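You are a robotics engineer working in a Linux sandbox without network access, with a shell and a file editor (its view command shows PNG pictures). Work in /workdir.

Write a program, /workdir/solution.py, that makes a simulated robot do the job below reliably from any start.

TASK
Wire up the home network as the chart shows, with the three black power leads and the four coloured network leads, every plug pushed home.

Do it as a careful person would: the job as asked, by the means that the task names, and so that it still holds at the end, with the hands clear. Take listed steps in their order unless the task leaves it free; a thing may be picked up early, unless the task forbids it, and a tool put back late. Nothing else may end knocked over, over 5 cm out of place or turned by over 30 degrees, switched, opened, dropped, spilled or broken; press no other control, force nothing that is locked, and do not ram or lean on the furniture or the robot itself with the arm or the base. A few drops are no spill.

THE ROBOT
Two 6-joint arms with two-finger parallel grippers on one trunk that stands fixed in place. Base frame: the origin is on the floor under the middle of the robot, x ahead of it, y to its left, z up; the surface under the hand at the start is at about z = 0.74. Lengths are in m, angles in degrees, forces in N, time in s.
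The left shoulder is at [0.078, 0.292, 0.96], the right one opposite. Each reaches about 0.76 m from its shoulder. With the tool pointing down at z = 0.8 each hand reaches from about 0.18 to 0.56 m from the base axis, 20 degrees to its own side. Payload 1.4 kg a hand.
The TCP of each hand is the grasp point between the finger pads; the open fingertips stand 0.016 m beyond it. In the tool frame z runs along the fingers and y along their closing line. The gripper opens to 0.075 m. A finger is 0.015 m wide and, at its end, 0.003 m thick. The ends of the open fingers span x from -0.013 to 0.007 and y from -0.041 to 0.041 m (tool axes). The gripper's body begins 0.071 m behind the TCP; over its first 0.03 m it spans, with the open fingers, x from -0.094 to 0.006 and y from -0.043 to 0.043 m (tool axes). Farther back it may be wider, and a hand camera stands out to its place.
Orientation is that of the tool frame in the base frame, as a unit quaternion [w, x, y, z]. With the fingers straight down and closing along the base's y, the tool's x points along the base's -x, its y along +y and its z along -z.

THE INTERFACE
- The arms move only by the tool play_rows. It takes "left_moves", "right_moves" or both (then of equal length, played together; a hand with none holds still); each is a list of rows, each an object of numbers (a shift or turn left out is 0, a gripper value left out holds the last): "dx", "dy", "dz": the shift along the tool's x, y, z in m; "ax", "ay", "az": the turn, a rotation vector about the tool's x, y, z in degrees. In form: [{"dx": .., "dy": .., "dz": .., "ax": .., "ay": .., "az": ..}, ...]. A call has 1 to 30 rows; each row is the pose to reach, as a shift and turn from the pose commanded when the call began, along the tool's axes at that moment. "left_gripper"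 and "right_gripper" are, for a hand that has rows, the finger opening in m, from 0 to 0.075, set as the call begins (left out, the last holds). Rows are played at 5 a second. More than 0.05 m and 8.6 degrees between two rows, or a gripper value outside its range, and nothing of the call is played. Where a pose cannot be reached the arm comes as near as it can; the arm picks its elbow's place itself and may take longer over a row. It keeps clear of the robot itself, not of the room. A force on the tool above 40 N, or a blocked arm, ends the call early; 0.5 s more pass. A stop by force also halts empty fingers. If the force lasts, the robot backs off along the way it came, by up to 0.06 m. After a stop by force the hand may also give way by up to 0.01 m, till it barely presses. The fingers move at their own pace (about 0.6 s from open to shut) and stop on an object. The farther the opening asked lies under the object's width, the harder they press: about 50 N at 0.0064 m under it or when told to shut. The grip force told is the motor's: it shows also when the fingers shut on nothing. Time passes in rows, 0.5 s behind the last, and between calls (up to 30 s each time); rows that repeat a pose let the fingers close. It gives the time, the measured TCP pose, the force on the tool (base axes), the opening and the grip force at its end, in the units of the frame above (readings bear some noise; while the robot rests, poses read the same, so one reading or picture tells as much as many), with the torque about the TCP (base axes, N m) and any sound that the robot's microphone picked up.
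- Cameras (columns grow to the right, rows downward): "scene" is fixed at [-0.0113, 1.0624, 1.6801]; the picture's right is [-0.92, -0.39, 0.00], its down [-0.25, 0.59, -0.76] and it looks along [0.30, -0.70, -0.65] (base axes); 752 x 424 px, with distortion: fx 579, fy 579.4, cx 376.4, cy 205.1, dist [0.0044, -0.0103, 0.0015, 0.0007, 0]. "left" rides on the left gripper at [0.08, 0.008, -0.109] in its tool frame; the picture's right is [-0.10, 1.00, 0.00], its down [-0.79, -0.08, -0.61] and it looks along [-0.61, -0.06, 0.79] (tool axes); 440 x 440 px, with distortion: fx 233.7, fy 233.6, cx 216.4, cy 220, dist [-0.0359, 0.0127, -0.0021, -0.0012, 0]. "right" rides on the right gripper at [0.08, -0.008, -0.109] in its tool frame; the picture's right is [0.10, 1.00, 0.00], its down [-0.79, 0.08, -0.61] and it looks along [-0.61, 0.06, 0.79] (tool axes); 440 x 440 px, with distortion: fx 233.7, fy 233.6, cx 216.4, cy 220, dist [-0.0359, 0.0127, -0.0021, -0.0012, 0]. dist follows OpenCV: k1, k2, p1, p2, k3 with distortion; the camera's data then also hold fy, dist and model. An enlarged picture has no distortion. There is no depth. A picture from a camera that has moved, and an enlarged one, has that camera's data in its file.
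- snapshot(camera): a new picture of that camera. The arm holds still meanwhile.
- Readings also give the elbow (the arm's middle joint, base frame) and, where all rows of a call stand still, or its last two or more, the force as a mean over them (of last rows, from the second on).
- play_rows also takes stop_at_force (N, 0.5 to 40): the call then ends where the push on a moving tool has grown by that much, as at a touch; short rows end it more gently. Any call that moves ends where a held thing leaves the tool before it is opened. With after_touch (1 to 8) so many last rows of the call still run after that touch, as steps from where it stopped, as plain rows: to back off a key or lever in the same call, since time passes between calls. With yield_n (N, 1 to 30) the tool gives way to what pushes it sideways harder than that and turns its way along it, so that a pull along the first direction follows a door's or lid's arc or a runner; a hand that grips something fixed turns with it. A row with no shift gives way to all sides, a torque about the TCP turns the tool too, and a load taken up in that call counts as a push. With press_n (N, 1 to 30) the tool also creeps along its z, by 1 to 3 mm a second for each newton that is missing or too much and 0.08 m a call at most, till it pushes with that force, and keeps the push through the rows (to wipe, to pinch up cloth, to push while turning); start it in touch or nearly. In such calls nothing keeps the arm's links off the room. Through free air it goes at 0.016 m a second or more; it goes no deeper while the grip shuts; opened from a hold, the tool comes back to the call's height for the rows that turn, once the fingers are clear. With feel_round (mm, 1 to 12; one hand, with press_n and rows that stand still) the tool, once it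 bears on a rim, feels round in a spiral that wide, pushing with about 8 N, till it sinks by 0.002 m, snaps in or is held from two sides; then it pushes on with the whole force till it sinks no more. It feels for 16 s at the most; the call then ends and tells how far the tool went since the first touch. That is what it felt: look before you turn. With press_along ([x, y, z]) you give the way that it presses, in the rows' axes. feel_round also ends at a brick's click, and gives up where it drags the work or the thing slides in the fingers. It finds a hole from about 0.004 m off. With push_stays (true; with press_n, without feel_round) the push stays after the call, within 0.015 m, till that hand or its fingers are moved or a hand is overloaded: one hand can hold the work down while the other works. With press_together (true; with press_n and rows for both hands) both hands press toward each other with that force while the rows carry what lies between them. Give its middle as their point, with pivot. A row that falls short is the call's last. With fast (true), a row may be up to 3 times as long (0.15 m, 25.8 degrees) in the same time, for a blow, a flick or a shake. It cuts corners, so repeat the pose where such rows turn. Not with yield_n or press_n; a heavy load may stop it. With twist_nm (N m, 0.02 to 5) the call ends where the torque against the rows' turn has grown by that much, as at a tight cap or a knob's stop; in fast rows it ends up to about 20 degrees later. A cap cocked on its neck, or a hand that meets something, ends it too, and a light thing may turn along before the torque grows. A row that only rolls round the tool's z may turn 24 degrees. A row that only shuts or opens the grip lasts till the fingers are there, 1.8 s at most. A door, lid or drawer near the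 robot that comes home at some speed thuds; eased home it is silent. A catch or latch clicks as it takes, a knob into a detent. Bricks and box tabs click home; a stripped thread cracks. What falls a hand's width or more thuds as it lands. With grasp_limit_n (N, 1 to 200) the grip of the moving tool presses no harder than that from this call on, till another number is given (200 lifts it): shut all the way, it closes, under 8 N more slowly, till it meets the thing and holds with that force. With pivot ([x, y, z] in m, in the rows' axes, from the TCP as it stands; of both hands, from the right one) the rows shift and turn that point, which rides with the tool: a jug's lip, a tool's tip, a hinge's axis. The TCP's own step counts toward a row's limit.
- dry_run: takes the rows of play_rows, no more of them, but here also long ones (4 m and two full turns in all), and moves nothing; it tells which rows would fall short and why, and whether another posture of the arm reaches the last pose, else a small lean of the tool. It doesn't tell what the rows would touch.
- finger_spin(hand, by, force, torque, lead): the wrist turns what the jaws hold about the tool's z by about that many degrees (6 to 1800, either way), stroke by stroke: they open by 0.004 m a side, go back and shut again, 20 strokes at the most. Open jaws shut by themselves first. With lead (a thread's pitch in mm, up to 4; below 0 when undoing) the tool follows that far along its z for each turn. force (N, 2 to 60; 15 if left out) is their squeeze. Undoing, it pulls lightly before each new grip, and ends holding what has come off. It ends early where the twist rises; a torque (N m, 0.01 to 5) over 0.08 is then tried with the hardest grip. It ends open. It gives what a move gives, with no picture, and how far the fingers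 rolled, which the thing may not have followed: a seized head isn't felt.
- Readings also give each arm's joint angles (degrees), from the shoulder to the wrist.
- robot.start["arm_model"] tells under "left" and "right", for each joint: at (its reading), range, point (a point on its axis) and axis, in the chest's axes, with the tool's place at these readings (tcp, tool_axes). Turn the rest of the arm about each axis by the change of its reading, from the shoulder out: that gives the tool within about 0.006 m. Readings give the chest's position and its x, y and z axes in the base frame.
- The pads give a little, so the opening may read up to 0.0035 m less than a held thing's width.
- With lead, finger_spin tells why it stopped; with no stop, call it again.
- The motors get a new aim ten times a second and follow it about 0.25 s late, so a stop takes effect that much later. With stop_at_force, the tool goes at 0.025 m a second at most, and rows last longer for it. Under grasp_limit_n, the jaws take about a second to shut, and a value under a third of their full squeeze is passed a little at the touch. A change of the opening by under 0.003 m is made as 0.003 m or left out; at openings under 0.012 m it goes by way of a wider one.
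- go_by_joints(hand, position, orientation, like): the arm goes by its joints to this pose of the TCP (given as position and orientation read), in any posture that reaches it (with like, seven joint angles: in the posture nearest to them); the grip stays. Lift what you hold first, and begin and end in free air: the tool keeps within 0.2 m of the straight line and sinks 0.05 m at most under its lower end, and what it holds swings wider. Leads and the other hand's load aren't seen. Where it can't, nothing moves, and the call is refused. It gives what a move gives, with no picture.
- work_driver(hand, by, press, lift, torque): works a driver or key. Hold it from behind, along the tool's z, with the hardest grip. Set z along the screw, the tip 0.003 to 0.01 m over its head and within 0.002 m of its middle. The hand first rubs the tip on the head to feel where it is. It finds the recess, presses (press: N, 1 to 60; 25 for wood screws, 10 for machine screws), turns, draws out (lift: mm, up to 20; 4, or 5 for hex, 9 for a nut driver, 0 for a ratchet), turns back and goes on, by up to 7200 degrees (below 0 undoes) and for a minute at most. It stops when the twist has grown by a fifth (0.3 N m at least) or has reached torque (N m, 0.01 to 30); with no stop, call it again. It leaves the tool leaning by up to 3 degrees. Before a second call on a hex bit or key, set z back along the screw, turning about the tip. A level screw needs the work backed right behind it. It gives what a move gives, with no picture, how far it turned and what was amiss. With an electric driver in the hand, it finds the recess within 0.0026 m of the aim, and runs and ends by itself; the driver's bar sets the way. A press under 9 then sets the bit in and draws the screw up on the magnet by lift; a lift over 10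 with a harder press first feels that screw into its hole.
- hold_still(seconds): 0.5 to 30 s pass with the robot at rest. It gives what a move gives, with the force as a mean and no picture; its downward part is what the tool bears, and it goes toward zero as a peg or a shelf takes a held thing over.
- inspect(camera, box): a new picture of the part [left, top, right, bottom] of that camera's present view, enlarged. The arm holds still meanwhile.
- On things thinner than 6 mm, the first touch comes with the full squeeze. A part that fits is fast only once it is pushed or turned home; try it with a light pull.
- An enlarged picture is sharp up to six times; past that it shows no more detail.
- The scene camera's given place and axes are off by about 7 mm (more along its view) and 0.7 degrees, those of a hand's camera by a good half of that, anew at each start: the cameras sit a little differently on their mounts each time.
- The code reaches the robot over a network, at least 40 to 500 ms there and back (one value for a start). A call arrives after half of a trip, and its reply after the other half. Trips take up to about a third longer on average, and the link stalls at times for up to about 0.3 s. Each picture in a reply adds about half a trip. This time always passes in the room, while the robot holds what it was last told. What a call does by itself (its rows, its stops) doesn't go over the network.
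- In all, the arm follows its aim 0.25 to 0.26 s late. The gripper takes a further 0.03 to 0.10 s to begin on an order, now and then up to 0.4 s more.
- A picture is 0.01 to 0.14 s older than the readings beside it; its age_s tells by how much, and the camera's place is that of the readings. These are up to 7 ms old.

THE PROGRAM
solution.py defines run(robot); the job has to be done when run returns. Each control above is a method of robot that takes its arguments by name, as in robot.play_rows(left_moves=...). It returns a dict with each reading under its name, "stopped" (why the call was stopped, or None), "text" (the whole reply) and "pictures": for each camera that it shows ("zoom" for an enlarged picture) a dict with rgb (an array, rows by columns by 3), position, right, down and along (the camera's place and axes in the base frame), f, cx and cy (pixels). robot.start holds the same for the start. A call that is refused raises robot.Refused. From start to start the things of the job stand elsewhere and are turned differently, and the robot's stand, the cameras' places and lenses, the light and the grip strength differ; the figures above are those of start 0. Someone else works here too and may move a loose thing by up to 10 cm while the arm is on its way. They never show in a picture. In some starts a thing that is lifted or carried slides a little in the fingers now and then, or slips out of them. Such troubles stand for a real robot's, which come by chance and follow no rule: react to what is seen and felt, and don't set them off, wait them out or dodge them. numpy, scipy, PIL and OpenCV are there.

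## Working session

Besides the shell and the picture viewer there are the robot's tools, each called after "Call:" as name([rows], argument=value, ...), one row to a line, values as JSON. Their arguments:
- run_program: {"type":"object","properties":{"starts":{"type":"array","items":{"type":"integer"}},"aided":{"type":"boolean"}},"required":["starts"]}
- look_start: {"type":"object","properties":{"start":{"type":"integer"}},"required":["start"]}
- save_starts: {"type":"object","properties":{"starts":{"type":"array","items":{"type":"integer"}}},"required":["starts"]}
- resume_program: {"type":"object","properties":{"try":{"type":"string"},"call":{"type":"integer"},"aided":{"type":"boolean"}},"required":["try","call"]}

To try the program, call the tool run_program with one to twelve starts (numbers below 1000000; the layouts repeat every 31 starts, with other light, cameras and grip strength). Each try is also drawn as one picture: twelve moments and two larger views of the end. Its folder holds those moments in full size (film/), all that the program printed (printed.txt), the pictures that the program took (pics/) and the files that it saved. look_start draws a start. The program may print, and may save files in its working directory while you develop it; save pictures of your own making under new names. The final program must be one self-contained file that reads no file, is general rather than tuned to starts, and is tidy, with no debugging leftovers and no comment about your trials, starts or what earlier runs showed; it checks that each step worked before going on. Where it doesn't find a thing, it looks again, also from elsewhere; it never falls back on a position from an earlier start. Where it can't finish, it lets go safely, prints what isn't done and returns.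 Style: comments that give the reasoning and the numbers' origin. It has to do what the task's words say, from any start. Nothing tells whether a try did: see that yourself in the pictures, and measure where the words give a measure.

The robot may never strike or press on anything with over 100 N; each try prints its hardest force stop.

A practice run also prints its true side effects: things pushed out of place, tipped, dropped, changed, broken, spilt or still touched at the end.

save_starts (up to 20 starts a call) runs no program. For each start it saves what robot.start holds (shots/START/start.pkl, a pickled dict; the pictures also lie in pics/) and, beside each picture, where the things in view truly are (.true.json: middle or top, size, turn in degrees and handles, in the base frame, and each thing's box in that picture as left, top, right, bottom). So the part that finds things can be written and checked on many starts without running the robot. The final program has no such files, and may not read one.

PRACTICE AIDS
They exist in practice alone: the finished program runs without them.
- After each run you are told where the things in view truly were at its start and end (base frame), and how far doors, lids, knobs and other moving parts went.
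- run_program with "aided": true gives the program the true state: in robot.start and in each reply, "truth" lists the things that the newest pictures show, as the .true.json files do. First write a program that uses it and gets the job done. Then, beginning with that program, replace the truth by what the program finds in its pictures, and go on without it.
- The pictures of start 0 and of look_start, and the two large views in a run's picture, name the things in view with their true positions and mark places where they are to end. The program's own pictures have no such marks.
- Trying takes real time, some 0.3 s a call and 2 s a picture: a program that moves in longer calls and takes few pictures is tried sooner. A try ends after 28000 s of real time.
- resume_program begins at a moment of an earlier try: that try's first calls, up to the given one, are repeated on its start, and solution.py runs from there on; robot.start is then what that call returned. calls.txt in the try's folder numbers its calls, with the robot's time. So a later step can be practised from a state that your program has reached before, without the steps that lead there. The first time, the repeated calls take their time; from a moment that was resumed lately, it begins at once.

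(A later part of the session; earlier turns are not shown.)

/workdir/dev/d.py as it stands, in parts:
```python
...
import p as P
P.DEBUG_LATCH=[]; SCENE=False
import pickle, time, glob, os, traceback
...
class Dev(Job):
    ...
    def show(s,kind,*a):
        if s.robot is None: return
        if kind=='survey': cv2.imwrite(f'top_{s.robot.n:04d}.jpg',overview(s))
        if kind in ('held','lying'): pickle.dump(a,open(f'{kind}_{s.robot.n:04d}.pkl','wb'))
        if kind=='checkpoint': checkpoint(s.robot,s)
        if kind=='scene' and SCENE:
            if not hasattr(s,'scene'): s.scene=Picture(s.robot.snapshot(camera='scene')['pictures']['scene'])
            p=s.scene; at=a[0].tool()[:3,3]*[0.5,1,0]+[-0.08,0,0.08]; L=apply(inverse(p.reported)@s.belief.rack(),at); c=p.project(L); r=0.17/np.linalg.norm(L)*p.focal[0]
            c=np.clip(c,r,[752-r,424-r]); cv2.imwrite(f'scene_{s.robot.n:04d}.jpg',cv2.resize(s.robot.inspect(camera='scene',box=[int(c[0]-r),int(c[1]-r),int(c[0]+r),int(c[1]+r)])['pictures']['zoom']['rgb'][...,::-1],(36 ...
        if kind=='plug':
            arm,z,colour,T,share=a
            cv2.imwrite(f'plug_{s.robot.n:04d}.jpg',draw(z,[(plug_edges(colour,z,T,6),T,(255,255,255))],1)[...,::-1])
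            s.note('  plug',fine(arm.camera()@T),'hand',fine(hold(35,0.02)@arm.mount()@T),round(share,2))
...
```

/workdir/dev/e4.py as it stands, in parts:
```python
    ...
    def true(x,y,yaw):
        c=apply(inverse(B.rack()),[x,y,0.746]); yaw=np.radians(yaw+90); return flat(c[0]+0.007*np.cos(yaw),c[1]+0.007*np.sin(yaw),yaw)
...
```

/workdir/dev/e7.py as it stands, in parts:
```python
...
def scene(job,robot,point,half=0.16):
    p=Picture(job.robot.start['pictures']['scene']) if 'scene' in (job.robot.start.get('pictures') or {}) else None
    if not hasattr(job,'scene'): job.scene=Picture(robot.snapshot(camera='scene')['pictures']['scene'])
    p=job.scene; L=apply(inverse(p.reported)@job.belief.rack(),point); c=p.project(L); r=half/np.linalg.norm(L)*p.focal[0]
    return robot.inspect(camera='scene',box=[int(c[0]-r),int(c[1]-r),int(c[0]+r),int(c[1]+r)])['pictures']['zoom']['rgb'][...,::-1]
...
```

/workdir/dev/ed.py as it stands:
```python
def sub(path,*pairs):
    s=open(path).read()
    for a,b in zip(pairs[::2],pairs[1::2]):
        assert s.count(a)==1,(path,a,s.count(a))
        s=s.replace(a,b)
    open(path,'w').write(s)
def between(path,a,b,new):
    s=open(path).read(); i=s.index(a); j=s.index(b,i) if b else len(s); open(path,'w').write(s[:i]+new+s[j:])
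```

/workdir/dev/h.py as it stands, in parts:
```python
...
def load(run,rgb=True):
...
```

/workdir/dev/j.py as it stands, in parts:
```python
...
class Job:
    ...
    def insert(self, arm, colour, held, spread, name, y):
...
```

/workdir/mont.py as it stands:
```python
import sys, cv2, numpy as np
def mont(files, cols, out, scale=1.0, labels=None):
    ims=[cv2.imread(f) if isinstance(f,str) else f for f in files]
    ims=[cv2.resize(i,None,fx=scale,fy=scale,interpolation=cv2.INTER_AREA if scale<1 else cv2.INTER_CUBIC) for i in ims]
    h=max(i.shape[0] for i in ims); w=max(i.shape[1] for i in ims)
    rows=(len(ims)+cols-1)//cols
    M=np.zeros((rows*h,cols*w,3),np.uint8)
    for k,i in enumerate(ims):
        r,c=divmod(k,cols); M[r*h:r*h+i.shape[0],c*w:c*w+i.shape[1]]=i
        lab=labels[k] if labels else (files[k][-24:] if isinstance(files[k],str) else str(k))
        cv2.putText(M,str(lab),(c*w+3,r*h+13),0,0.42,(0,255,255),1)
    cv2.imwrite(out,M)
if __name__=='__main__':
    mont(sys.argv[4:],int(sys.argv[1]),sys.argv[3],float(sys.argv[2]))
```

View /workdir/tmp/a.png

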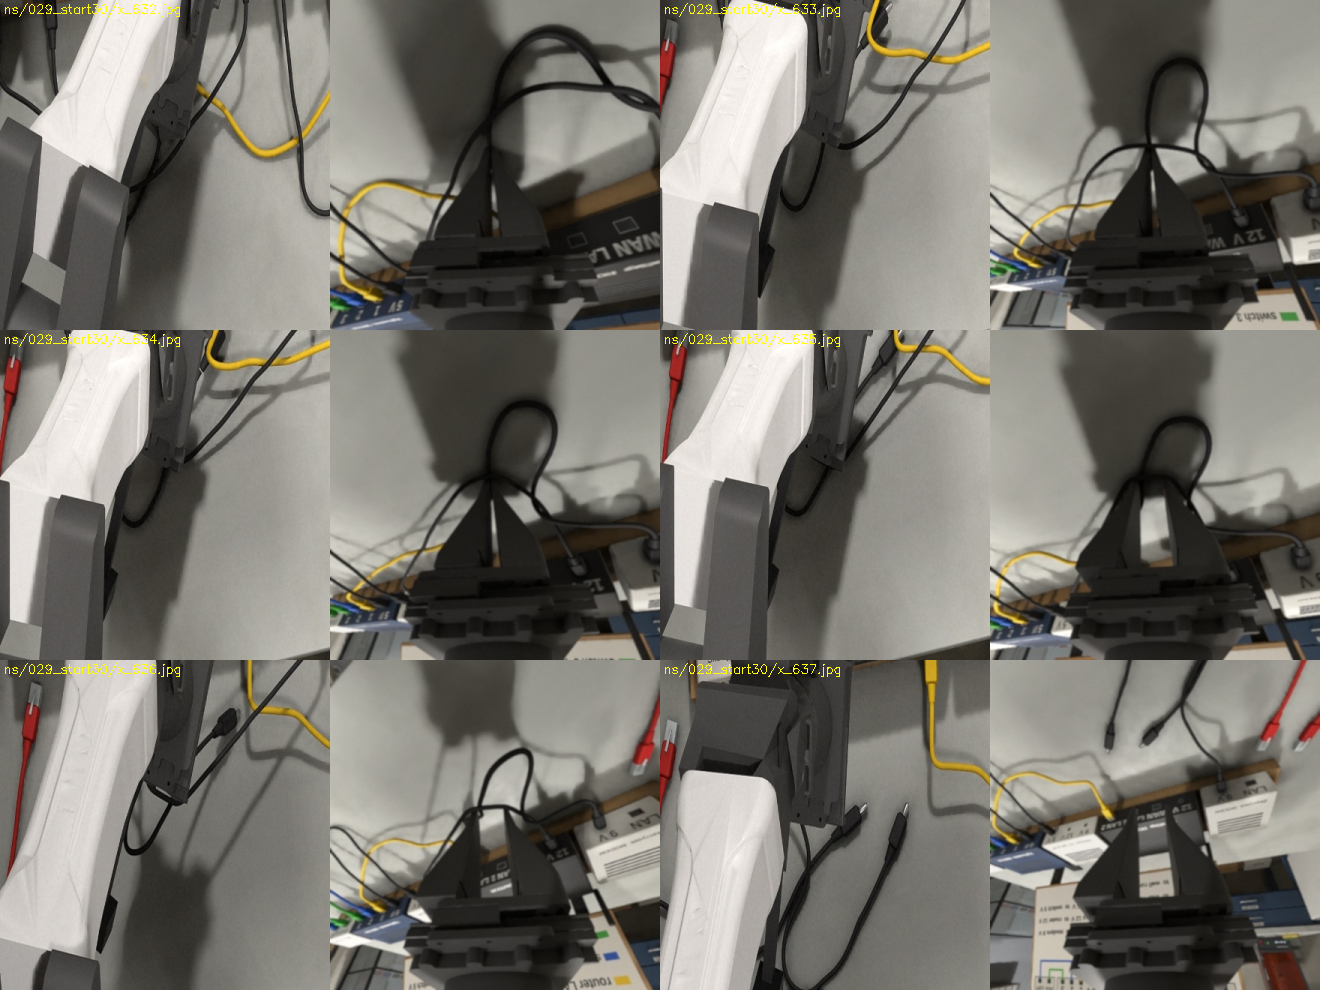

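```bash
cd /workdir
ls shots | tr '\n' ' '; ls shots/0 shots/0/pics; python - <<'E'
import json,glob
d=json.load(open(glob.glob('/workdir/shots/0/pics/*scene.true.json')[0] if glob.glob('/workdir/shots/0/pics/*scene.true.json') else glob.glob('/workdir/shots/0/*scene*.true.json')[0]))
print(type(d), str(d)[:700])
E
ls runs/*/top_00[67]*.jpg | tr '\n' ' '
```

```text
0 1 10 11 12 13 14 15 16 17 18 19 2 20 21 22 23 24 25 26 27 28 29 3 30 4 5 6 7 8 9 shots/0:
pics
start.pkl

shots/0/pics:
000_left.json
000_left.png
000_left.true.json
000_right.json
000_right.png
000_right.true.json
000_scene.json
000_scene.png
000_scene.true.json
<class 'dict'> {'time_s': 0.0, 'things': [{'name': 'network lead', 'centre': [0.323, 0.488, 0.743], 'corners': [[0.386, 0.436, 0.746], [0.404, 0.487, 0.746], [0.274, 0.525, 0.742], [0.265, 0.487, 0.742]], 'top_z': 0.746, 'box': [292, 325, 357, 382]}, {'name': 'network plug', 'centre': [0.43, 0.478, 0.746], 'size': [0.014, 0.012, 0.037], 'yaw': -110.0, 'tilt': 90, 'foot_top_z': [0.74, 0.752], 'box': [275, 325, 294, 342]}, {'name': 'network plug', 'centre': [0.412, 0.427, 0.746], 'size': [0.014, 0.012, 0.037], 'yaw': -110.0, 'tilt': 90, 'foot_top_z': [0.74, 0.752], 'box': [296, 310, 314, 327]}, {'name': 'power lead', 'centre': [0.284, 0.314, 0.743], 'corners': [[0.354, 0.27, 0.746], [0.366, 0.323, 0.746], [0
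runs/016_start1/top_0073.jpg runs/017_start1/top_0072.jpg runs/017_start12/top_0072.jpg runs/017_start23/top_0072.jpg runs/017_start26/top_0072.jpg runs/017_start29/top_0072.jpg runs/017_start5/top_0072.jpg runs/018_start0/top_0072.jpg runs/018_start10/top_0072.jpg runs/018_start11/top_0072.jpg runs/018_start13/top_0072.jpg runs/018_start14/top_0073.jpg runs/018_start2/top_0073.jpg runs/018_start3/top_0072.jpg runs/018_start4/top_0072.jpg runs/018_start6/top_0072.jpg runs/018_start7/top_0072.jpg runs/018_start8/top_0072.jpg runs/018_start9/top_0072.jpg runs/020_start15/top_0072.jpg runs/020_start16/top_0072.jpg runs/020_start17/top_0072.jpg runs/020_start18/top_0072.jpg runs/020_start19/top_0072.jpg runs/020_start20/top_0072.jpg runs/020_start21/top_0072.jpg runs/020_start22/top_0072.jpg runs/020_start24/top_0072.jpg runs/020_start9/top_0072.jpg runs/022_start9/top_0072.jpg runs/023_start18/top_0072.jpg runs/023_start25/top_0073.jpg runs/023_start27/top_0072.jpg runs/023_start5/top_0072.jpg runs/023_start6/top_0072.jpg runs/023_start9/top_0072.jpg runs/025_start9/top_0072.jpg runs/026_start18/top_0072.jpg runs/026_start9/top_0072.jpg runs/027_start18/top_0072.jpg runs/027_start25/top_0073.jpg runs/027_start27/top_0072.jpg runs/027_start28/top_0073.jpg runs/027_start30/top_0072.jpg runs/027_start5/top_0072.jpg runs/027_start6/top_0072.jpg runs/027_start9/top_0072.jpg runs/028_start30/top_0072.jpg 
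```

```bash
cd /workdir; rm -f tmp/a.png; cat > /tmp/lay.py <<'E'
import glob,cv2,sys
sys.path.insert(0,'/workdir')
from mont import mont
best={}
for f in sorted(glob.glob('/workdir/runs/*/top_007[23].jpg')):
    best[int(f.split('start')[1].split('/')[0])]=f
ks=sorted(best)
mont([cv2.imread(best[k])[:340] for k in ks],4,'/workdir/tmp/a.png',0.45,[str(k) for k in ks])
E
python /tmp/lay.py
```

```text
(no output)
```

View /workdir/tmp/a.png

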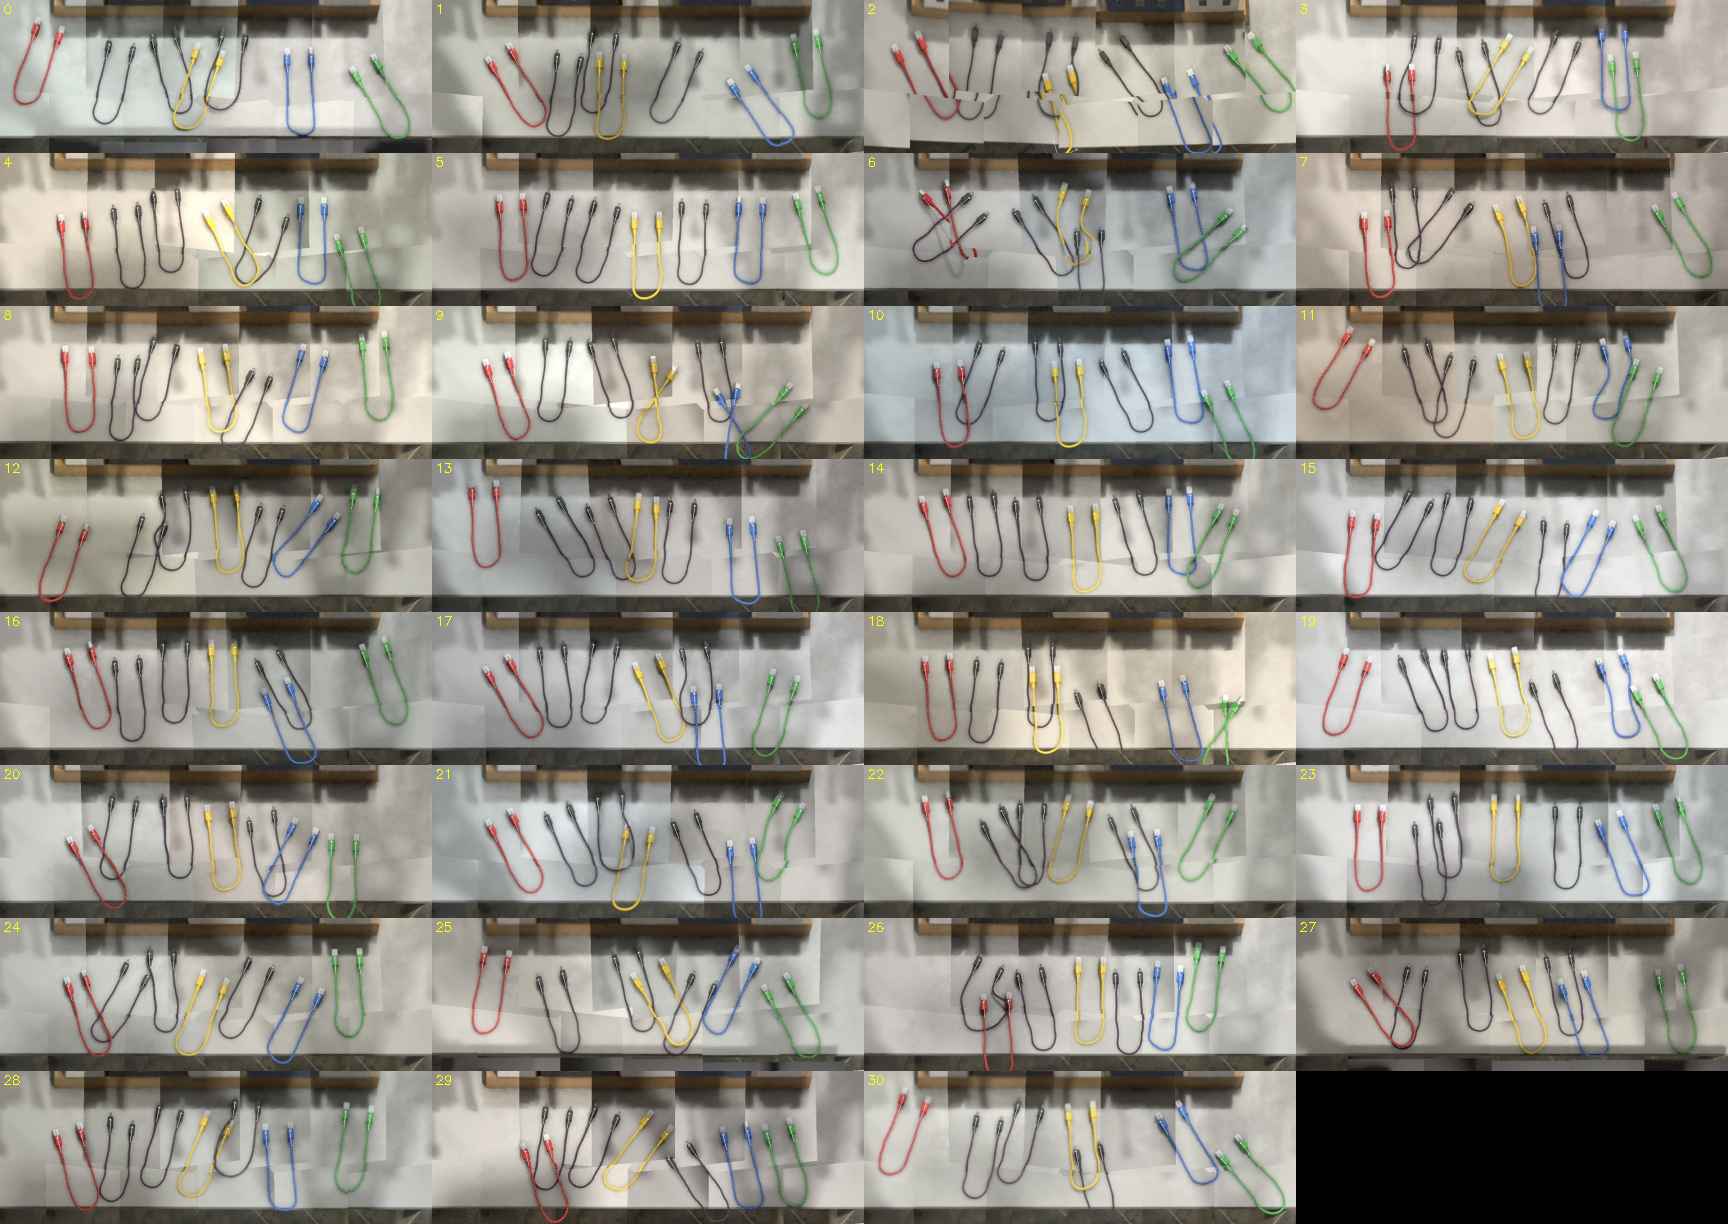

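```bash
cd /workdir; for d in runs/027_* runs/028_* runs/023_* runs/018_*; do echo $d $(stat -c %y $d/top_007*.jpg | cut -c12-19) $(stat -c %y $d/notes.txt | cut -c12-19) $(tail -1 $d/notes.txt | cut -c1-50); done; df -h /workdir | tail -1; du -sh runs
```

```text
runs/027_start18 22:16:18 22:34:27 #916 END 14 1206 196
runs/027_start25 22:16:28 22:35:11 #856 END 14 1251 155
runs/027_start27 22:16:19 22:32:05 #797 END 14 1064 173
runs/027_start28 22:16:46 23:10:26 #2738 END 9 3335 596
runs/027_start30 22:16:44 22:46:38 #1605 END 12 1910 352
runs/027_start5 22:16:31 22:32:17 #806 END 14 1056 156
runs/027_start6 22:16:24 22:41:18 #1333 END 13 1617 267
runs/027_start9 22:16:47 22:37:12 #1083 END 14 1340 237
runs/028_start30 23:30:10 00:10:46 #2312 END 14 2513 443
runs/023_start18 20:09:04 20:19:07 #723 END 0 710 159
runs/023_start25 20:09:11 20:27:33 #910 END 5 1219 263
runs/023_start27 20:09:26 20:26:04 #979 END 6 1101 218
runs/023_start5 20:09:04 20:27:08 #980 END 6 1193 267
runs/023_start6 20:09:01 20:27:33 #1060 END 6 1216 270
runs/023_start9 20:09:25 20:33:28 #1452 END 6 1544 344
runs/018_start0 19:37:16 19:36:43 #47 calibrated 111111111 [0.46 0.09 0.73 0.02]
runs/018_start10 19:36:35 19:35:54 #47 calibrated 111111111 [0.51 0.03 0.73 0. ]
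runs/018_start11 19:37:02 19:36:19 #47 calibrated 011111111 [ 0.49 -0.02 0.74 -0. ]
runs/018_start13 19:36:40 19:35:58 #47 calibrated 011111111 [ 0.5 0.02 0.74 -0.01]
runs/018_start14 19:37:14 19:36:35 #47 calibrated 111111111 [0.54 0.04 0.74 0.03]
runs/018_start2 19:37:13 19:37:13 #73 find black [] 0
runs/018_start3 19:36:58 19:36:13 #47 calibrated 111111111 [0.55 0.04 0.73 0.03]
runs/018_start4 19:36:55 19:36:11 #47 calibrated 111111111 [0.55 0.03 0.73 0.01]
runs/018_start6 19:36:33 19:36:31 #72 find black [(1.59), (1.5), (1.23)] 0.14
runs/018_start7 19:37:01 19:37:00 #72 find black [(1.63), (1.6), (1.56)] 0.12
runs/018_start8 19:37:16 19:36:43 #47 calibrated 111111111 [ 0.54 -0.02 0.74 0.01]
runs/018_start9 19:36:20 19:36:19 #72 find black [] 0
/dev/vda        252G   13G   69G  16% /
11G	runs
```

```bash
cd /workdir; cat > solution.py <<'E'
import sys
sys.path.insert(0,"/workdir/dev")
from d import run
E
cd dev; cat > /tmp/e.py <<'E'
from ed import *
sub('d.py',"""        if kind=='survey':""","""        if kind=='checkpoint' and s.robot.n>LIMIT: raise RuntimeError('too long')
        if kind=='survey':""")
sub('d.py',"P.DEBUG_LATCH=[]; SCENE=False","P.DEBUG_LATCH=[]; SCENE=False; LIMIT=1200")
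E
PYTHONPATH=. python /tmp/e.py; python -c "import d"; rm -rf /workdir/runs/01[0-7]_*/pics /workdir/runs/00*/pics
```

```text
(no output)
```

Call:
run_program(starts=[0,1,2,3,4,7,8,10,11,12,13,14])

```text
start 0: the program ran to its end; ended at 1128 s after 844 calls; force stops 0; side effects: none; picture: runs/030_start0/film.png
truly, at the start (base frame, m): network lead middle [0.323, 0.488, 0.743]; network plug middle [0.43, 0.478, 0.746], turned -110.0 degrees; network plug middle [0.412, 0.427, 0.746], turned -110.0 degrees; power lead middle [0.284, 0.314, 0.743]; power plug middle [0.391, 0.317, 0.746], turned -103.0 degrees; power plug middle [0.379, 0.264, 0.746], turned -103.0 degrees; power lead middle [0.308, 0.167, 0.743]; power plug middle [0.4, 0.219, 0.746], turned -75.0 degrees; power plug middle [0.416, 0.168, 0.746], turned -75.0 degrees; network lead middle [0.267, 0.13, 0.745]; network plug middle [0.375, 0.124, 0.746], turned -108.0 degrees; network plug middle [0.358, 0.071, 0.746], turned -108.0 degrees; power lead middle [0.31, 0.061, 0.744]; power plug middle [0.415, 0.067, 0.746], turned -101.0 degrees; power plug middle [0.405, 0.013, 0.746], turned -101.0 degrees; network lead middle [0.259, -0.109, 0.743]
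truly, at the end (base frame, m): network lead middle [0.35, 0.32, 0.766]; network plug middle [0.447, 0.392, 0.785], turned -90.0 degrees; network plug middle [0.446, 0.251, 0.785], turned -91.0 degrees; power lead middle [0.36, 0.185, 0.769]; power plug middle [0.445, 0.291, 0.785], turned -89.0 degrees; power plug middle [0.445, 0.076, 0.785], turned -92.0 degrees; power lead middle [0.366, 0.229, 0.775]; power plug middle [0.444, 0.352, 0.785], turned -90.0 degrees; power plug middle [0.445, 0.114, 0.785], turned -90.0 degrees; network lead middle [0.362, 0.055, 0.771]; network plug middle [0.446, 0.168, 0.785], turned -89.0 degrees; network plug middle [0.446, -0.057, 0.785], turned -91.0 degrees; power lead middle [0.346, 0.012, 0.763]; power plug middle [0.445, 0.038, 0.785], turned -91.0 degrees; power plug middle [0.445, -0.019, 0.785], turned -90.0 degrees; network lead middle [0.348, -0.164, 0.768]
END 14 TROUBLE 1 laid 1

start 1: the program ran to its end; ended at 2057 s after 1214 calls; force stops 0; side effects: none; picture: runs/030_start1/film.png
truly, at the start (base frame, m): network lead middle [0.321, 0.352, 0.743]; network plug middle [0.395, 0.428, 0.746], turned -59.0 degrees; network plug middle [0.425, 0.383, 0.746], turned -60.0 degrees; power lead middle [0.307, 0.27, 0.743]; power plug middle [0.414, 0.281, 0.746], turned -94.0 degrees; power plug middle [0.405, 0.229, 0.746], turned -100.0 degrees; power lead middle [0.359, 0.193, 0.743]; power plug middle [0.465, 0.203, 0.746], turned -99.0 degrees; power plug middle [0.457, 0.15, 0.746], turned -99.0 degrees; network lead middle [0.298, 0.162, 0.745]; network plug middle [0.405, 0.186, 0.746], turned -91.0 degrees; network plug middle [0.4, 0.132, 0.746], turned -92.0 degrees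; power lead middle [0.333, 0.029, 0.743]; power plug middle [0.439, 0.013, 0.746], turned -113.0 degrees; power plug middle [0.418, -0.037, 0.746], turned -113.0 degrees; network lead middle [0.278, -0.192, 0.743]
truly, at the end (base frame, m): network lead middle [0.321, 0.352, 0.743]; network plug middle [0.395, 0.428, 0.746], turned -59.0 degrees; network plug middle [0.425, 0.383, 0.746], turned -60.0 degrees; power lead middle [0.409, 0.183, 0.773]; power plug middle [0.495, 0.291, 0.785], turned -90.0 degrees; power plug middle [0.495, 0.076, 0.785], turned -90.0 degrees; power lead middle [0.419, 0.23, 0.765]; power plug middle [0.495, 0.351, 0.785], turned -88.0 degrees; power plug middle [0.495, 0.114, 0.785], turned -90.0 degrees; network lead middle [0.412, 0.055, 0.772]; network plug middle [0.496, 0.168, 0.785], turned -88.0 degrees; network plug middle [0.497, -0.057, 0.785], turned -90.0 degrees; power lead middle [0.395, 0.012, 0.763]; power plug middle [0.495, 0.038, 0.785], turned -90.0 degrees; network lead middle [0.278, -0.192, 0.743]; network plug middle [0.348, -0.109, 0.746], turned -55.0 degrees
END 9 TROUBLE 6 failed 21 Traceback 1

start 2: the program ran to its end; ended at 1337 s after 874 calls; force stops 0; side effects: none; picture: runs/030_start2/film.png
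truly, at the start (base frame, m): network lead middle [0.353, 0.34, 0.744]; network plug middle [0.43, 0.414, 0.746], turned -61.0 degrees; network plug middle [0.458, 0.368, 0.746], turned -61.0 degrees; power lead middle [0.361, 0.259, 0.743]; power plug middle [0.468, 0.269, 0.746], turned -96.0 degrees; power plug middle [0.457, 0.217, 0.746], turned -101.0 degrees; power lead middle [0.362, 0.107, 0.747]; power plug middle [0.466, 0.127, 0.746], turned -98.0 degrees; power plug middle [0.459, 0.073, 0.746], turned -98.0 degrees; network lead middle [0.285, 0.073, 0.743]; network plug middle [0.377, 0.13, 0.746], turned -72.0 degrees; network plug middle [0.393, 0.078, 0.746], turned -72.0 degrees; power lead middle [0.367, -0.11, 0.743]; power plug middle [0.435, -0.028, 0.746], turned -54.0 degrees; power plug middle [0.467, -0.072, 0.746], turned -54.0 degrees; network lead middle [0.281, -0.226, 0.743]
truly, at the end (base frame, m): network lead middle [0.399, 0.27, 0.768]; network plug middle [0.497, 0.342, 0.785], turned -90.0 degrees; power lead middle [0.419, 0.125, 0.765]; power plug middle [0.495, 0.026, 0.785], turned 90.0 degrees; power lead middle [0.416, 0.178, 0.766]; power plug middle [0.494, 0.301, 0.785], turned -84.0 degrees; power plug middle [0.494, 0.065, 0.785], turned -94.0 degrees; network lead middle [0.412, 0.005, 0.774]; network plug middle [0.496, 0.119, 0.785], turned -89.0 degrees; network plug middle [0.496, -0.107, 0.785], turned -90.0 degrees; power lead middle [0.395, -0.039, 0.764]; power plug middle [0.495, -0.012, 0.785], turned -90.0 degrees; power plug middle [0.495, -0.069, 0.785], turned -90.0 degrees; network lead middle [0.398, -0.212, 0.768]; network plug middle [0.496, -0.145, 0.785], turned -89.0 degrees; network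 plug middle [0.496, -0.284, 0.785], turned -91.0 degrees
END 14 TROUBLE 1 laid 1 failed 1

start 3: the program ran to its end; ended at 1512 s after 1058 calls; force stops 0; side effects: none; picture: runs/030_start3/film.png
truly, at the start (base frame, m): network lead middle [0.323, 0.275, 0.743]; network plug middle [0.426, 0.305, 0.746], turned -89.0 degrees; network plug middle [0.428, 0.251, 0.746], turned -88.0 degrees; power lead middle [0.4, 0.236, 0.744]; power plug middle [0.502, 0.246, 0.746], turned -96.0 degrees; power plug middle [0.497, 0.192, 0.746], turned -96.0 degrees; power lead middle [0.379, 0.09, 0.743]; power plug middle [0.469, 0.146, 0.746], turned -78.0 degrees; power plug middle [0.487, 0.091, 0.746], turned -73.0 degrees; network lead middle [0.392, 0.074, 0.746]; network plug middle [0.495, 0.043, 0.746], turned -122.0 degrees; network plug middle [0.468, -0.004, 0.746], turned -121.0 degrees; power lead middle [0.404, -0.052, 0.743]; power plug middle [0.509, -0.067, 0.746], turned -112.0 degrees; power plug middle [0.489, -0.116, 0.746], turned -112.0 degrees; network lead middle [0.412, -0.2, 0.745]
truly, at the end (base frame, m): network lead middle [0.323, 0.275, 0.743]; network plug middle [0.426, 0.305, 0.746], turned -89.0 degrees; network plug middle [0.428, 0.251, 0.746], turned -88.0 degrees; power lead middle [0.4, 0.237, 0.744]; power plug middle [0.502, 0.246, 0.746], turned -96.0 degrees; power plug middle [0.497, 0.192, 0.746], turned -96.0 degrees; power lead middle [0.469, 0.181, 0.765]; power plug middle [0.545, 0.302, 0.785], turned -89.0 degrees; power plug middle [0.544, 0.064, 0.785], turned -91.0 degrees; network lead middle [0.435, 0.113, 0.745]; network plug middle [0.505, 0.044, 0.746], turned -158.0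 degrees; network plug middle [0.464, 0.0, 0.746], turned -153.0 degrees; power lead middle [0.445, -0.039, 0.765]; power plug middle [0.545, -0.012, 0.785], turned -90.0 degrees; power plug middle [0.545, -0.069, 0.785], turned -89.0 degrees; network lead middle [0.449, -0.212, 0.764]
END 6 TROUBLE 8 laid 5 failed 3

start 4: the program ran to its end; ended at 1361 s after 884 calls; force stops 0; side effects: none; picture: runs/030_start4/film.png
truly, at the start (base frame, m): network lead middle [0.332, 0.335, 0.743]; network plug middle [0.433, 0.373, 0.746], turned -84.0 degrees; network plug middle [0.439, 0.32, 0.746], turned -84.0 degrees; power lead middle [0.359, 0.217, 0.743]; power plug middle [0.459, 0.256, 0.746], turned -83.0 degrees; power plug middle [0.465, 0.202, 0.746], turned -83.0 degrees; power lead middle [0.395, 0.131, 0.743]; power plug middle [0.495, 0.168, 0.746], turned -84.0 degrees; power plug middle [0.501, 0.114, 0.746], turned -84.0 degrees; network lead middle [0.362, -0.021, 0.746]; network plug middle [0.443, 0.046, 0.746], turned -65.0 degrees; network plug middle [0.468, 0.006, 0.746], turned -63.0 degrees; power lead middle [0.364, -0.06, 0.743]; power plug middle [0.481, -0.066, 0.746], turned -106.0 degrees; power plug middle [0.44, -0.127, 0.746], turned -107.0 degrees; network lead middle [0.366, -0.184, 0.743]
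truly, at the end (base frame, m): network lead middle [0.45, 0.274, 0.764]; network plug middle [0.546, 0.342, 0.785], turned -89.0 degrees; network plug middle [0.546, 0.201, 0.785], turned -91.0 degrees; power lead middle [0.462, 0.133, 0.763]; power plug middle [0.545, 0.241, 0.785], turned -89.0 degrees; power plug middle [0.545, 0.026, 0.785], turned -91.0 degrees; power lead middle [0.475, 0.182, 0.766]; power plug middle [0.545, 0.302, 0.785], turned -90.0 degrees; power plug middle [0.545, 0.064, 0.785], turned -91.0 degrees; network lead middle [0.46, 0.007, 0.774]; network plug middle [0.546, 0.119, 0.785], turned -89.0 degrees; network plug middle [0.545, -0.106, 0.785], turned -94.0 degrees; power lead middle [0.444, -0.042, 0.768]; power plug middle [0.544, -0.012, 0.785], turned -89.0 degrees; power plug middle [0.544, -0.069, 0.785], turned -90.0 degrees; network lead middle [0.45, -0.21, 0.766]
END 14 laid 4 failed 1

start 7: the program ran to its end; ended at 1402 s after 872 calls; force stops 0; side effects: none; picture: runs/030_start7/film.png
truly, at the start (base frame, m): network lead middle [0.336, 0.423, 0.743]; network plug middle [0.438, 0.458, 0.746], turned -85.0 degrees; network plug middle [0.442, 0.405, 0.746], turned -85.0 degrees; power lead middle [0.404, 0.362, 0.743]; power plug middle [0.508, 0.396, 0.746], turned -83.0 degrees; power plug middle [0.506, 0.345, 0.746], turned -85.0 degrees; power lead middle [0.404, 0.306, 0.745]; power plug middle [0.502, 0.265, 0.746], turned -125.0 degrees; power plug middle [0.47, 0.222, 0.746], turned -128.0 degrees; network lead middle [0.364, 0.109, 0.743]; network plug middle [0.456, 0.161, 0.746], turned -70.0 degrees; network plug middle [0.474, 0.11, 0.746], turned -70.0 degrees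; power lead middle [0.381, -0.004, 0.743]; power plug middle [0.471, 0.054, 0.746], turned -73.0 degrees; power plug middle [0.488, 0.002, 0.746], turned -72.0 degrees; network lead middle [0.305, 0.041, 0.743]
truly, at the end (base frame, m): network lead middle [0.448, 0.371, 0.771]; network plug middle [0.546, 0.442, 0.785], turned -90.0 degrees; network plug middle [0.546, 0.301, 0.785], turned -90.0 degrees; power lead middle [0.466, 0.284, 0.767]; power plug middle [0.545, 0.402, 0.785], turned -88.0 degrees; power plug middle [0.544, 0.165, 0.785], turned -93.0 degrees; power lead middle [0.471, 0.232, 0.764]; power plug middle [0.544, 0.341, 0.785], turned -89.0 degrees; power plug middle [0.545, 0.126, 0.785], turned -90.0 degrees; network lead middle [0.462, 0.107, 0.774]; network plug middle [0.546, 0.219, 0.785], turned -89.0 degrees; network plug middle [0.546, -0.007, 0.785], turned -90.0 degrees; power lead middle [0.445, 0.06, 0.765]; power plug middle [0.545, 0.088, 0.785], turned -90.0 degrees; power plug middle [0.544, 0.031, 0.785], turned -91.0 degrees; network lead middle [0.448, -0.114, 0.777]
END 14 laid 4

start 8: the program ran to its end; ended at 1362 s after 846 calls; force stops 0; side effects: none; picture: runs/030_start8/film.png
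truly, at the start (base frame, m): network lead middle [0.376, 0.281, 0.743]; network plug middle [0.48, 0.315, 0.746], turned -87.0 degrees; network plug middle [0.479, 0.254, 0.746], turned -88.0 degrees; power lead middle [0.362, 0.185, 0.743]; power plug middle [0.465, 0.197, 0.746], turned -96.0 degrees; power plug middle [0.465, 0.153, 0.746], turned -98.0 degrees; power lead middle [0.404, 0.118, 0.743]; power plug middle [0.512, 0.118, 0.746], turned -106.0 degrees; power plug middle [0.496, 0.066, 0.746], turned -106.0 degrees; network lead middle [0.377, -0.03, 0.744]; network plug middle [0.477, 0.012, 0.746], turned -82.0 degrees; network plug middle [0.485, -0.042, 0.746], turned -81.0 degrees; power lead middle [0.338, -0.078, 0.744]; power plug middle [0.438, -0.1, 0.746], turned -117.0 degrees; power plug middle [0.426, -0.14, 0.746], turned -112.0 degrees; network lead middle [0.377, -0.209, 0.743]
truly, at the end (base frame, m): network lead middle [0.45, 0.221, 0.764]; network plug middle [0.546, 0.292, 0.785], turned -89.0 degrees; network plug middle [0.547, 0.151, 0.785], turned -90.0 degrees; power lead middle [0.462, 0.086, 0.765]; power plug middle [0.545, 0.191, 0.785], turned -90.0 degrees; power plug middle [0.545, -0.024, 0.785], turned -92.0 degrees; power lead middle [0.467, 0.129, 0.773]; power plug middle [0.545, 0.252, 0.785], turned -90.0 degrees; power plug middle [0.545, 0.014, 0.785], turned -90.0 degrees; network lead middle [0.461, -0.044, 0.769]; network plug middle [0.546, 0.068, 0.785], turned -88.0 degrees; network plug middle [0.546, -0.156, 0.785], turned -94.0 degrees; power lead middle [0.446, -0.084, 0.763]; power plug middle [0.545, -0.062, 0.785], turned -90.0 degrees; power plug middle [0.545, -0.119, 0.785], turned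 -90.0 degrees; network lead middle [0.45, -0.26, 0.766]
END 14 laid 1 failed 3

start 10: the program ran to its end; ended at 1346 s after 934 calls; force stops 0; side effects: none; picture: runs/030_start10/film.png
truly, at the start (base frame, m): network lead middle [0.294, 0.309, 0.745]; network plug middle [0.395, 0.348, 0.746], turned -83.0 degrees; network plug middle [0.399, 0.292, 0.746], turned -84.0 degrees; power lead middle [0.345, 0.262, 0.743]; power plug middle [0.451, 0.254, 0.746], turned -109.0 degrees; power plug middle [0.433, 0.202, 0.746], turned -109.0 degrees; power lead middle [0.354, 0.097, 0.743]; power plug middle [0.46, 0.129, 0.746], turned -88.0 degrees; power plug middle [0.454, 0.074, 0.746], turned -83.0 degrees; network lead middle [0.296, 0.049, 0.745]; network plug middle [0.398, 0.085, 0.746], turned -86.0 degrees; network plug middle [0.402, 0.031, 0.746], turned -85.0 degrees; power lead middle [0.327, -0.091, 0.743]; power plug middle [0.408, -0.022, 0.746], turned -64.0 degrees; power plug middle [0.432, -0.07, 0.746], turned -64.0 degrees; network lead middle [0.346, -0.208, 0.743]
truly, at the end (base frame, m): network lead middle [0.398, 0.269, 0.772]; network plug middle [0.497, 0.342, 0.785], turned -90.0 degrees; network plug middle [0.497, 0.201, 0.785], turned -90.0 degrees; power lead middle [0.409, 0.132, 0.774]; power plug middle [0.495, 0.026, 0.785], turned 89.0 degrees; power plug middle [0.495, 0.241, 0.785], turned 90.0 degrees; power lead middle [0.419, 0.181, 0.765]; power plug middle [0.495, 0.302, 0.785], turned -89.0 degrees; power plug middle [0.495, 0.064, 0.785], turned -91.0 degrees; network lead middle [0.412, 0.006, 0.774]; network plug middle [0.497, 0.119, 0.785], turned -89.0 degrees; network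 plug middle [0.496, -0.107, 0.785], turned -91.0 degrees; power lead middle [0.395, -0.038, 0.764]; power plug middle [0.495, -0.012, 0.785], turned -90.0 degrees; power plug middle [0.495, -0.069, 0.785], turned -90.0 degrees; network lead middle [0.398, -0.214, 0.768]
END 14 TROUBLE 2 laid 1 failed 2

start 11: the program ran to its end; ended at 1727 s after 990 calls; force stops 0; side effects: none; picture: runs/030_start11/film.png
truly, at the start (base frame, m): network lead middle [0.37, 0.374, 0.743]; network plug middle [0.474, 0.344, 0.746], turned -121.0 degrees; network plug middle [0.446, 0.298, 0.746], turned -121.0 degrees; power lead middle [0.348, 0.159, 0.744]; power plug middle [0.438, 0.216, 0.746], turned -73.0 degrees; power plug middle [0.455, 0.165, 0.746], turned -72.0 degrees; power lead middle [0.317, 0.114, 0.743]; power plug middle [0.422, 0.118, 0.746], turned -105.0 degrees; power plug middle [0.413, 0.064, 0.746], turned -103.0 degrees; network lead middle [0.314, -0.045, 0.743]; network plug middle [0.415, 0.002, 0.746], turned -76.0 degrees; network plug middle [0.418, -0.054, 0.746], turned -79.0 degrees; power lead middle [0.348, -0.126, 0.743]; power plug middle [0.454, -0.116, 0.746], turned -94.0 degrees; power plug middle [0.447, -0.167, 0.746], turned -101.0 degrees; network lead middle [0.355, -0.244, 0.743]
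truly, at the end (base frame, m): network lead middle [0.399, 0.22, 0.767]; network plug middle [0.497, 0.292, 0.785], turned -89.0 degrees; network plug middle [0.497, 0.151, 0.785], turned -90.0 degrees; power lead middle [0.422, 0.07, 0.768]; power plug middle [0.495, 0.191, 0.785], turned -89.0 degrees; power plug middle [0.495, -0.024, 0.785], turned -91.0 degrees; power lead middle [0.439, 0.135, 0.777]; power plug middle [0.495, 0.252, 0.785], turned -90.0 degrees; power plug middle [0.495, 0.014, 0.785], turned 155.0 degrees; network lead middle [0.415, -0.043, 0.764]; network plug middle [0.496, 0.069, 0.785], turned -89.0 degrees; network plug middle [0.496, -0.157, 0.785], turned -93.0 degrees; power lead middle [0.395, -0.094, 0.765]; power plug middle [0.495, -0.062, 0.785], turned -89.0 degrees; power plug middle [0.495, -0.119, 0.785], turned -90.0 degrees; network lead middle [0.402, -0.249, 0.767]
END 14 TROUBLE 2 laid 4

start 12: the program ran to its end; ended at 1727 s after 1166 calls; force stops 0; side effects: none; picture: runs/030_start12/film.png
truly, at the start (base frame, m): network lead middle [0.287, 0.332, 0.743]; network plug middle [0.395, 0.322, 0.746], turned -110.0 degrees; network plug middle [0.377, 0.271, 0.746], turned -110.0 degrees; power lead middle [0.297, 0.149, 0.743]; power plug middle [0.404, 0.144, 0.746], turned -107.0 degrees; power plug middle [0.388, 0.093, 0.746], turned -107.0 degrees; power lead middle [0.36, 0.072, 0.743]; power plug middle [0.454, 0.099, 0.746], turned -78.0 degrees; power plug middle [0.465, 0.046, 0.746], turned -78.0 degrees; network lead middle [0.356, -0.05, 0.743]; network plug middle [0.459, -0.014, 0.746], turned -83.0 degrees; network plug middle [0.46, -0.066, 0.746], turned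 -84.0 degrees; power lead middle [0.325, -0.116, 0.743]; power plug middle [0.426, -0.118, 0.746], turned -108.0 degrees; power plug middle [0.422, -0.167, 0.746], turned -108.0 degrees; network lead middle [0.341, -0.199, 0.743]
truly, at the end (base frame, m): network lead middle [0.398, 0.22, 0.771]; network plug middle [0.496, 0.292, 0.785], turned -90.0 degrees; network plug middle [0.496, 0.151, 0.785], turned -90.0 degrees; power lead middle [0.409, 0.083, 0.771]; power plug middle [0.495, 0.191, 0.785], turned -90.0 degrees; power plug middle [0.495, -0.024, 0.785], turned -90.0 degrees; power lead middle [0.423, 0.138, 0.763]; power plug middle [0.495, 0.252, 0.785], turned -89.0 degrees; power plug middle [0.494, 0.014, 0.785], turned -92.0 degrees; network lead middle [0.412, -0.044, 0.772]; network plug middle [0.497, 0.069, 0.785], turned -90.0 degrees; network plug middle [0.496, -0.157, 0.785], turned -91.0 degrees; power lead middle [0.395, -0.089, 0.763]; power plug middle [0.495, -0.062, 0.785], turned -90.0 degrees; power plug middle [0.495, -0.119, 0.785], turned -90.0 degrees; network lead middle [0.399, -0.265, 0.766]
END 14 TROUBLE 6 laid 5 failed 1

start 13: the program ran to its end; ended at 1299 s after 834 calls; force stops 0; side effects: none; picture: runs/030_start13/film.png
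truly, at the start (base frame, m): network lead middle [0.366, 0.389, 0.743]; network plug middle [0.469, 0.42, 0.746], turned -87.0 degrees; network plug middle [0.472, 0.366, 0.746], turned -87.0 degrees; power lead middle [0.344, 0.194, 0.743]; power plug middle [0.418, 0.271, 0.746], turned -59.0 degrees; power plug middle [0.447, 0.224, 0.746], turned -59.0 degrees; power lead middle [0.34, 0.097, 0.743]; power plug middle [0.426, 0.16, 0.746], turned -68.0 degrees; power plug middle [0.446, 0.11, 0.746], turned -70.0 degrees; network lead middle [0.336, 0.04, 0.745]; network plug middle [0.444, 0.051, 0.746], turned -96.0 degrees; network plug middle [0.435, 0.012, 0.746], turned -90.0 degrees; power lead middle [0.334, -0.036, 0.743]; power plug middle [0.44, -0.021, 0.746], turned -96.0 degrees; power plug middle [0.434, -0.074, 0.746], turned -96.0 degrees; network lead middle [0.286, -0.186, 0.743]
truly, at the end (base frame, m): network lead middle [0.4, 0.27, 0.767]; network plug middle [0.497, 0.342, 0.785], turned -90.0 degrees; network plug middle [0.497, 0.201, 0.785], turned -90.0 degrees; power lead middle [0.416, 0.182, 0.771]; power plug middle [0.495, 0.302, 0.785], turned -89.0 degrees; power plug middle [0.495, 0.064, 0.785], turned -91.0 degrees; power lead middle [0.409, 0.134, 0.773]; power plug middle [0.495, 0.241, 0.785], turned -90.0 degrees; power plug middle [0.495, 0.026, 0.785], turned -90.0 degrees; network lead middle [0.412, 0.005, 0.772]; network plug middle [0.496, -0.107, 0.785], turned -91.0 degrees; power lead middle [0.395, -0.039, 0.763]; power plug middle [0.495, -0.012, 0.785], turned -90.0 degrees; power plug middle [0.495, -0.069, 0.785], turned -90.0 degrees; network lead middle [0.399, -0.213, 0.765]; network plug middle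 [0.496, -0.145, 0.785], turned -89.0 degrees
END 14 laid 1 failed 2

start 14: the program ran to its end; ended at 1221 s after 854 calls; force stops 0; side effects: none; picture: runs/030_start14/film.png
truly, at the start (base frame, m): network lead middle [0.395, 0.322, 0.743]; network plug middle [0.487, 0.378, 0.746], turned -73.0 degrees; network plug middle [0.502, 0.326, 0.746], turned -73.0 degrees; power lead middle [0.4, 0.234, 0.743]; power plug middle [0.499, 0.274, 0.746], turned -82.0 degrees; power plug middle [0.506, 0.22, 0.746], turned -82.0 degrees; power lead middle [0.391, 0.131, 0.743]; power plug middle [0.489, 0.173, 0.746], turned -82.0 degrees; power plug middle [0.497, 0.119, 0.746], turned -82.0 degrees; network lead middle [0.364, 0.016, 0.743]; network plug middle [0.466, 0.05, 0.746], turned -86.0 degrees; network plug middle [0.47, -0.003, 0.746], turned -86.0 degrees; power lead middle [0.402, -0.105, 0.743]; power plug middle [0.494, -0.05, 0.746], turned -74.0 degrees; power plug middle [0.509, -0.102, 0.746], turned -74.0 degrees; network lead middle [0.4, -0.196, 0.743]
truly, at the end (base frame, m): network lead middle [0.45, 0.272, 0.765]; network plug middle [0.547, 0.342, 0.785], turned -89.0 degrees; network plug middle [0.547, 0.201, 0.785], turned -90.0 degrees; power lead middle [0.46, 0.135, 0.767]; power plug middle [0.545, 0.241, 0.784], turned -89.0 degrees; power plug middle [0.545, 0.026, 0.785], turned -92.0 degrees; power lead middle [0.466, 0.179, 0.774]; power plug middle [0.545, 0.302, 0.785], turned -90.0 degrees; power plug middle [0.545, 0.064, 0.785], turned -91.0 degrees; network lead middle [0.462, 0.006, 0.766]; network plug middle [0.546, 0.118, 0.785], turned -88.0 degrees; network plug middle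 [0.545, -0.107, 0.785], turned -94.0 degrees; power lead middle [0.445, -0.041, 0.765]; power plug middle [0.545, -0.012, 0.785], turned -90.0 degrees; power plug middle [0.545, -0.069, 0.785], turned -89.0 degrees; network lead middle [0.449, -0.212, 0.766]
END 14 laid 5
```

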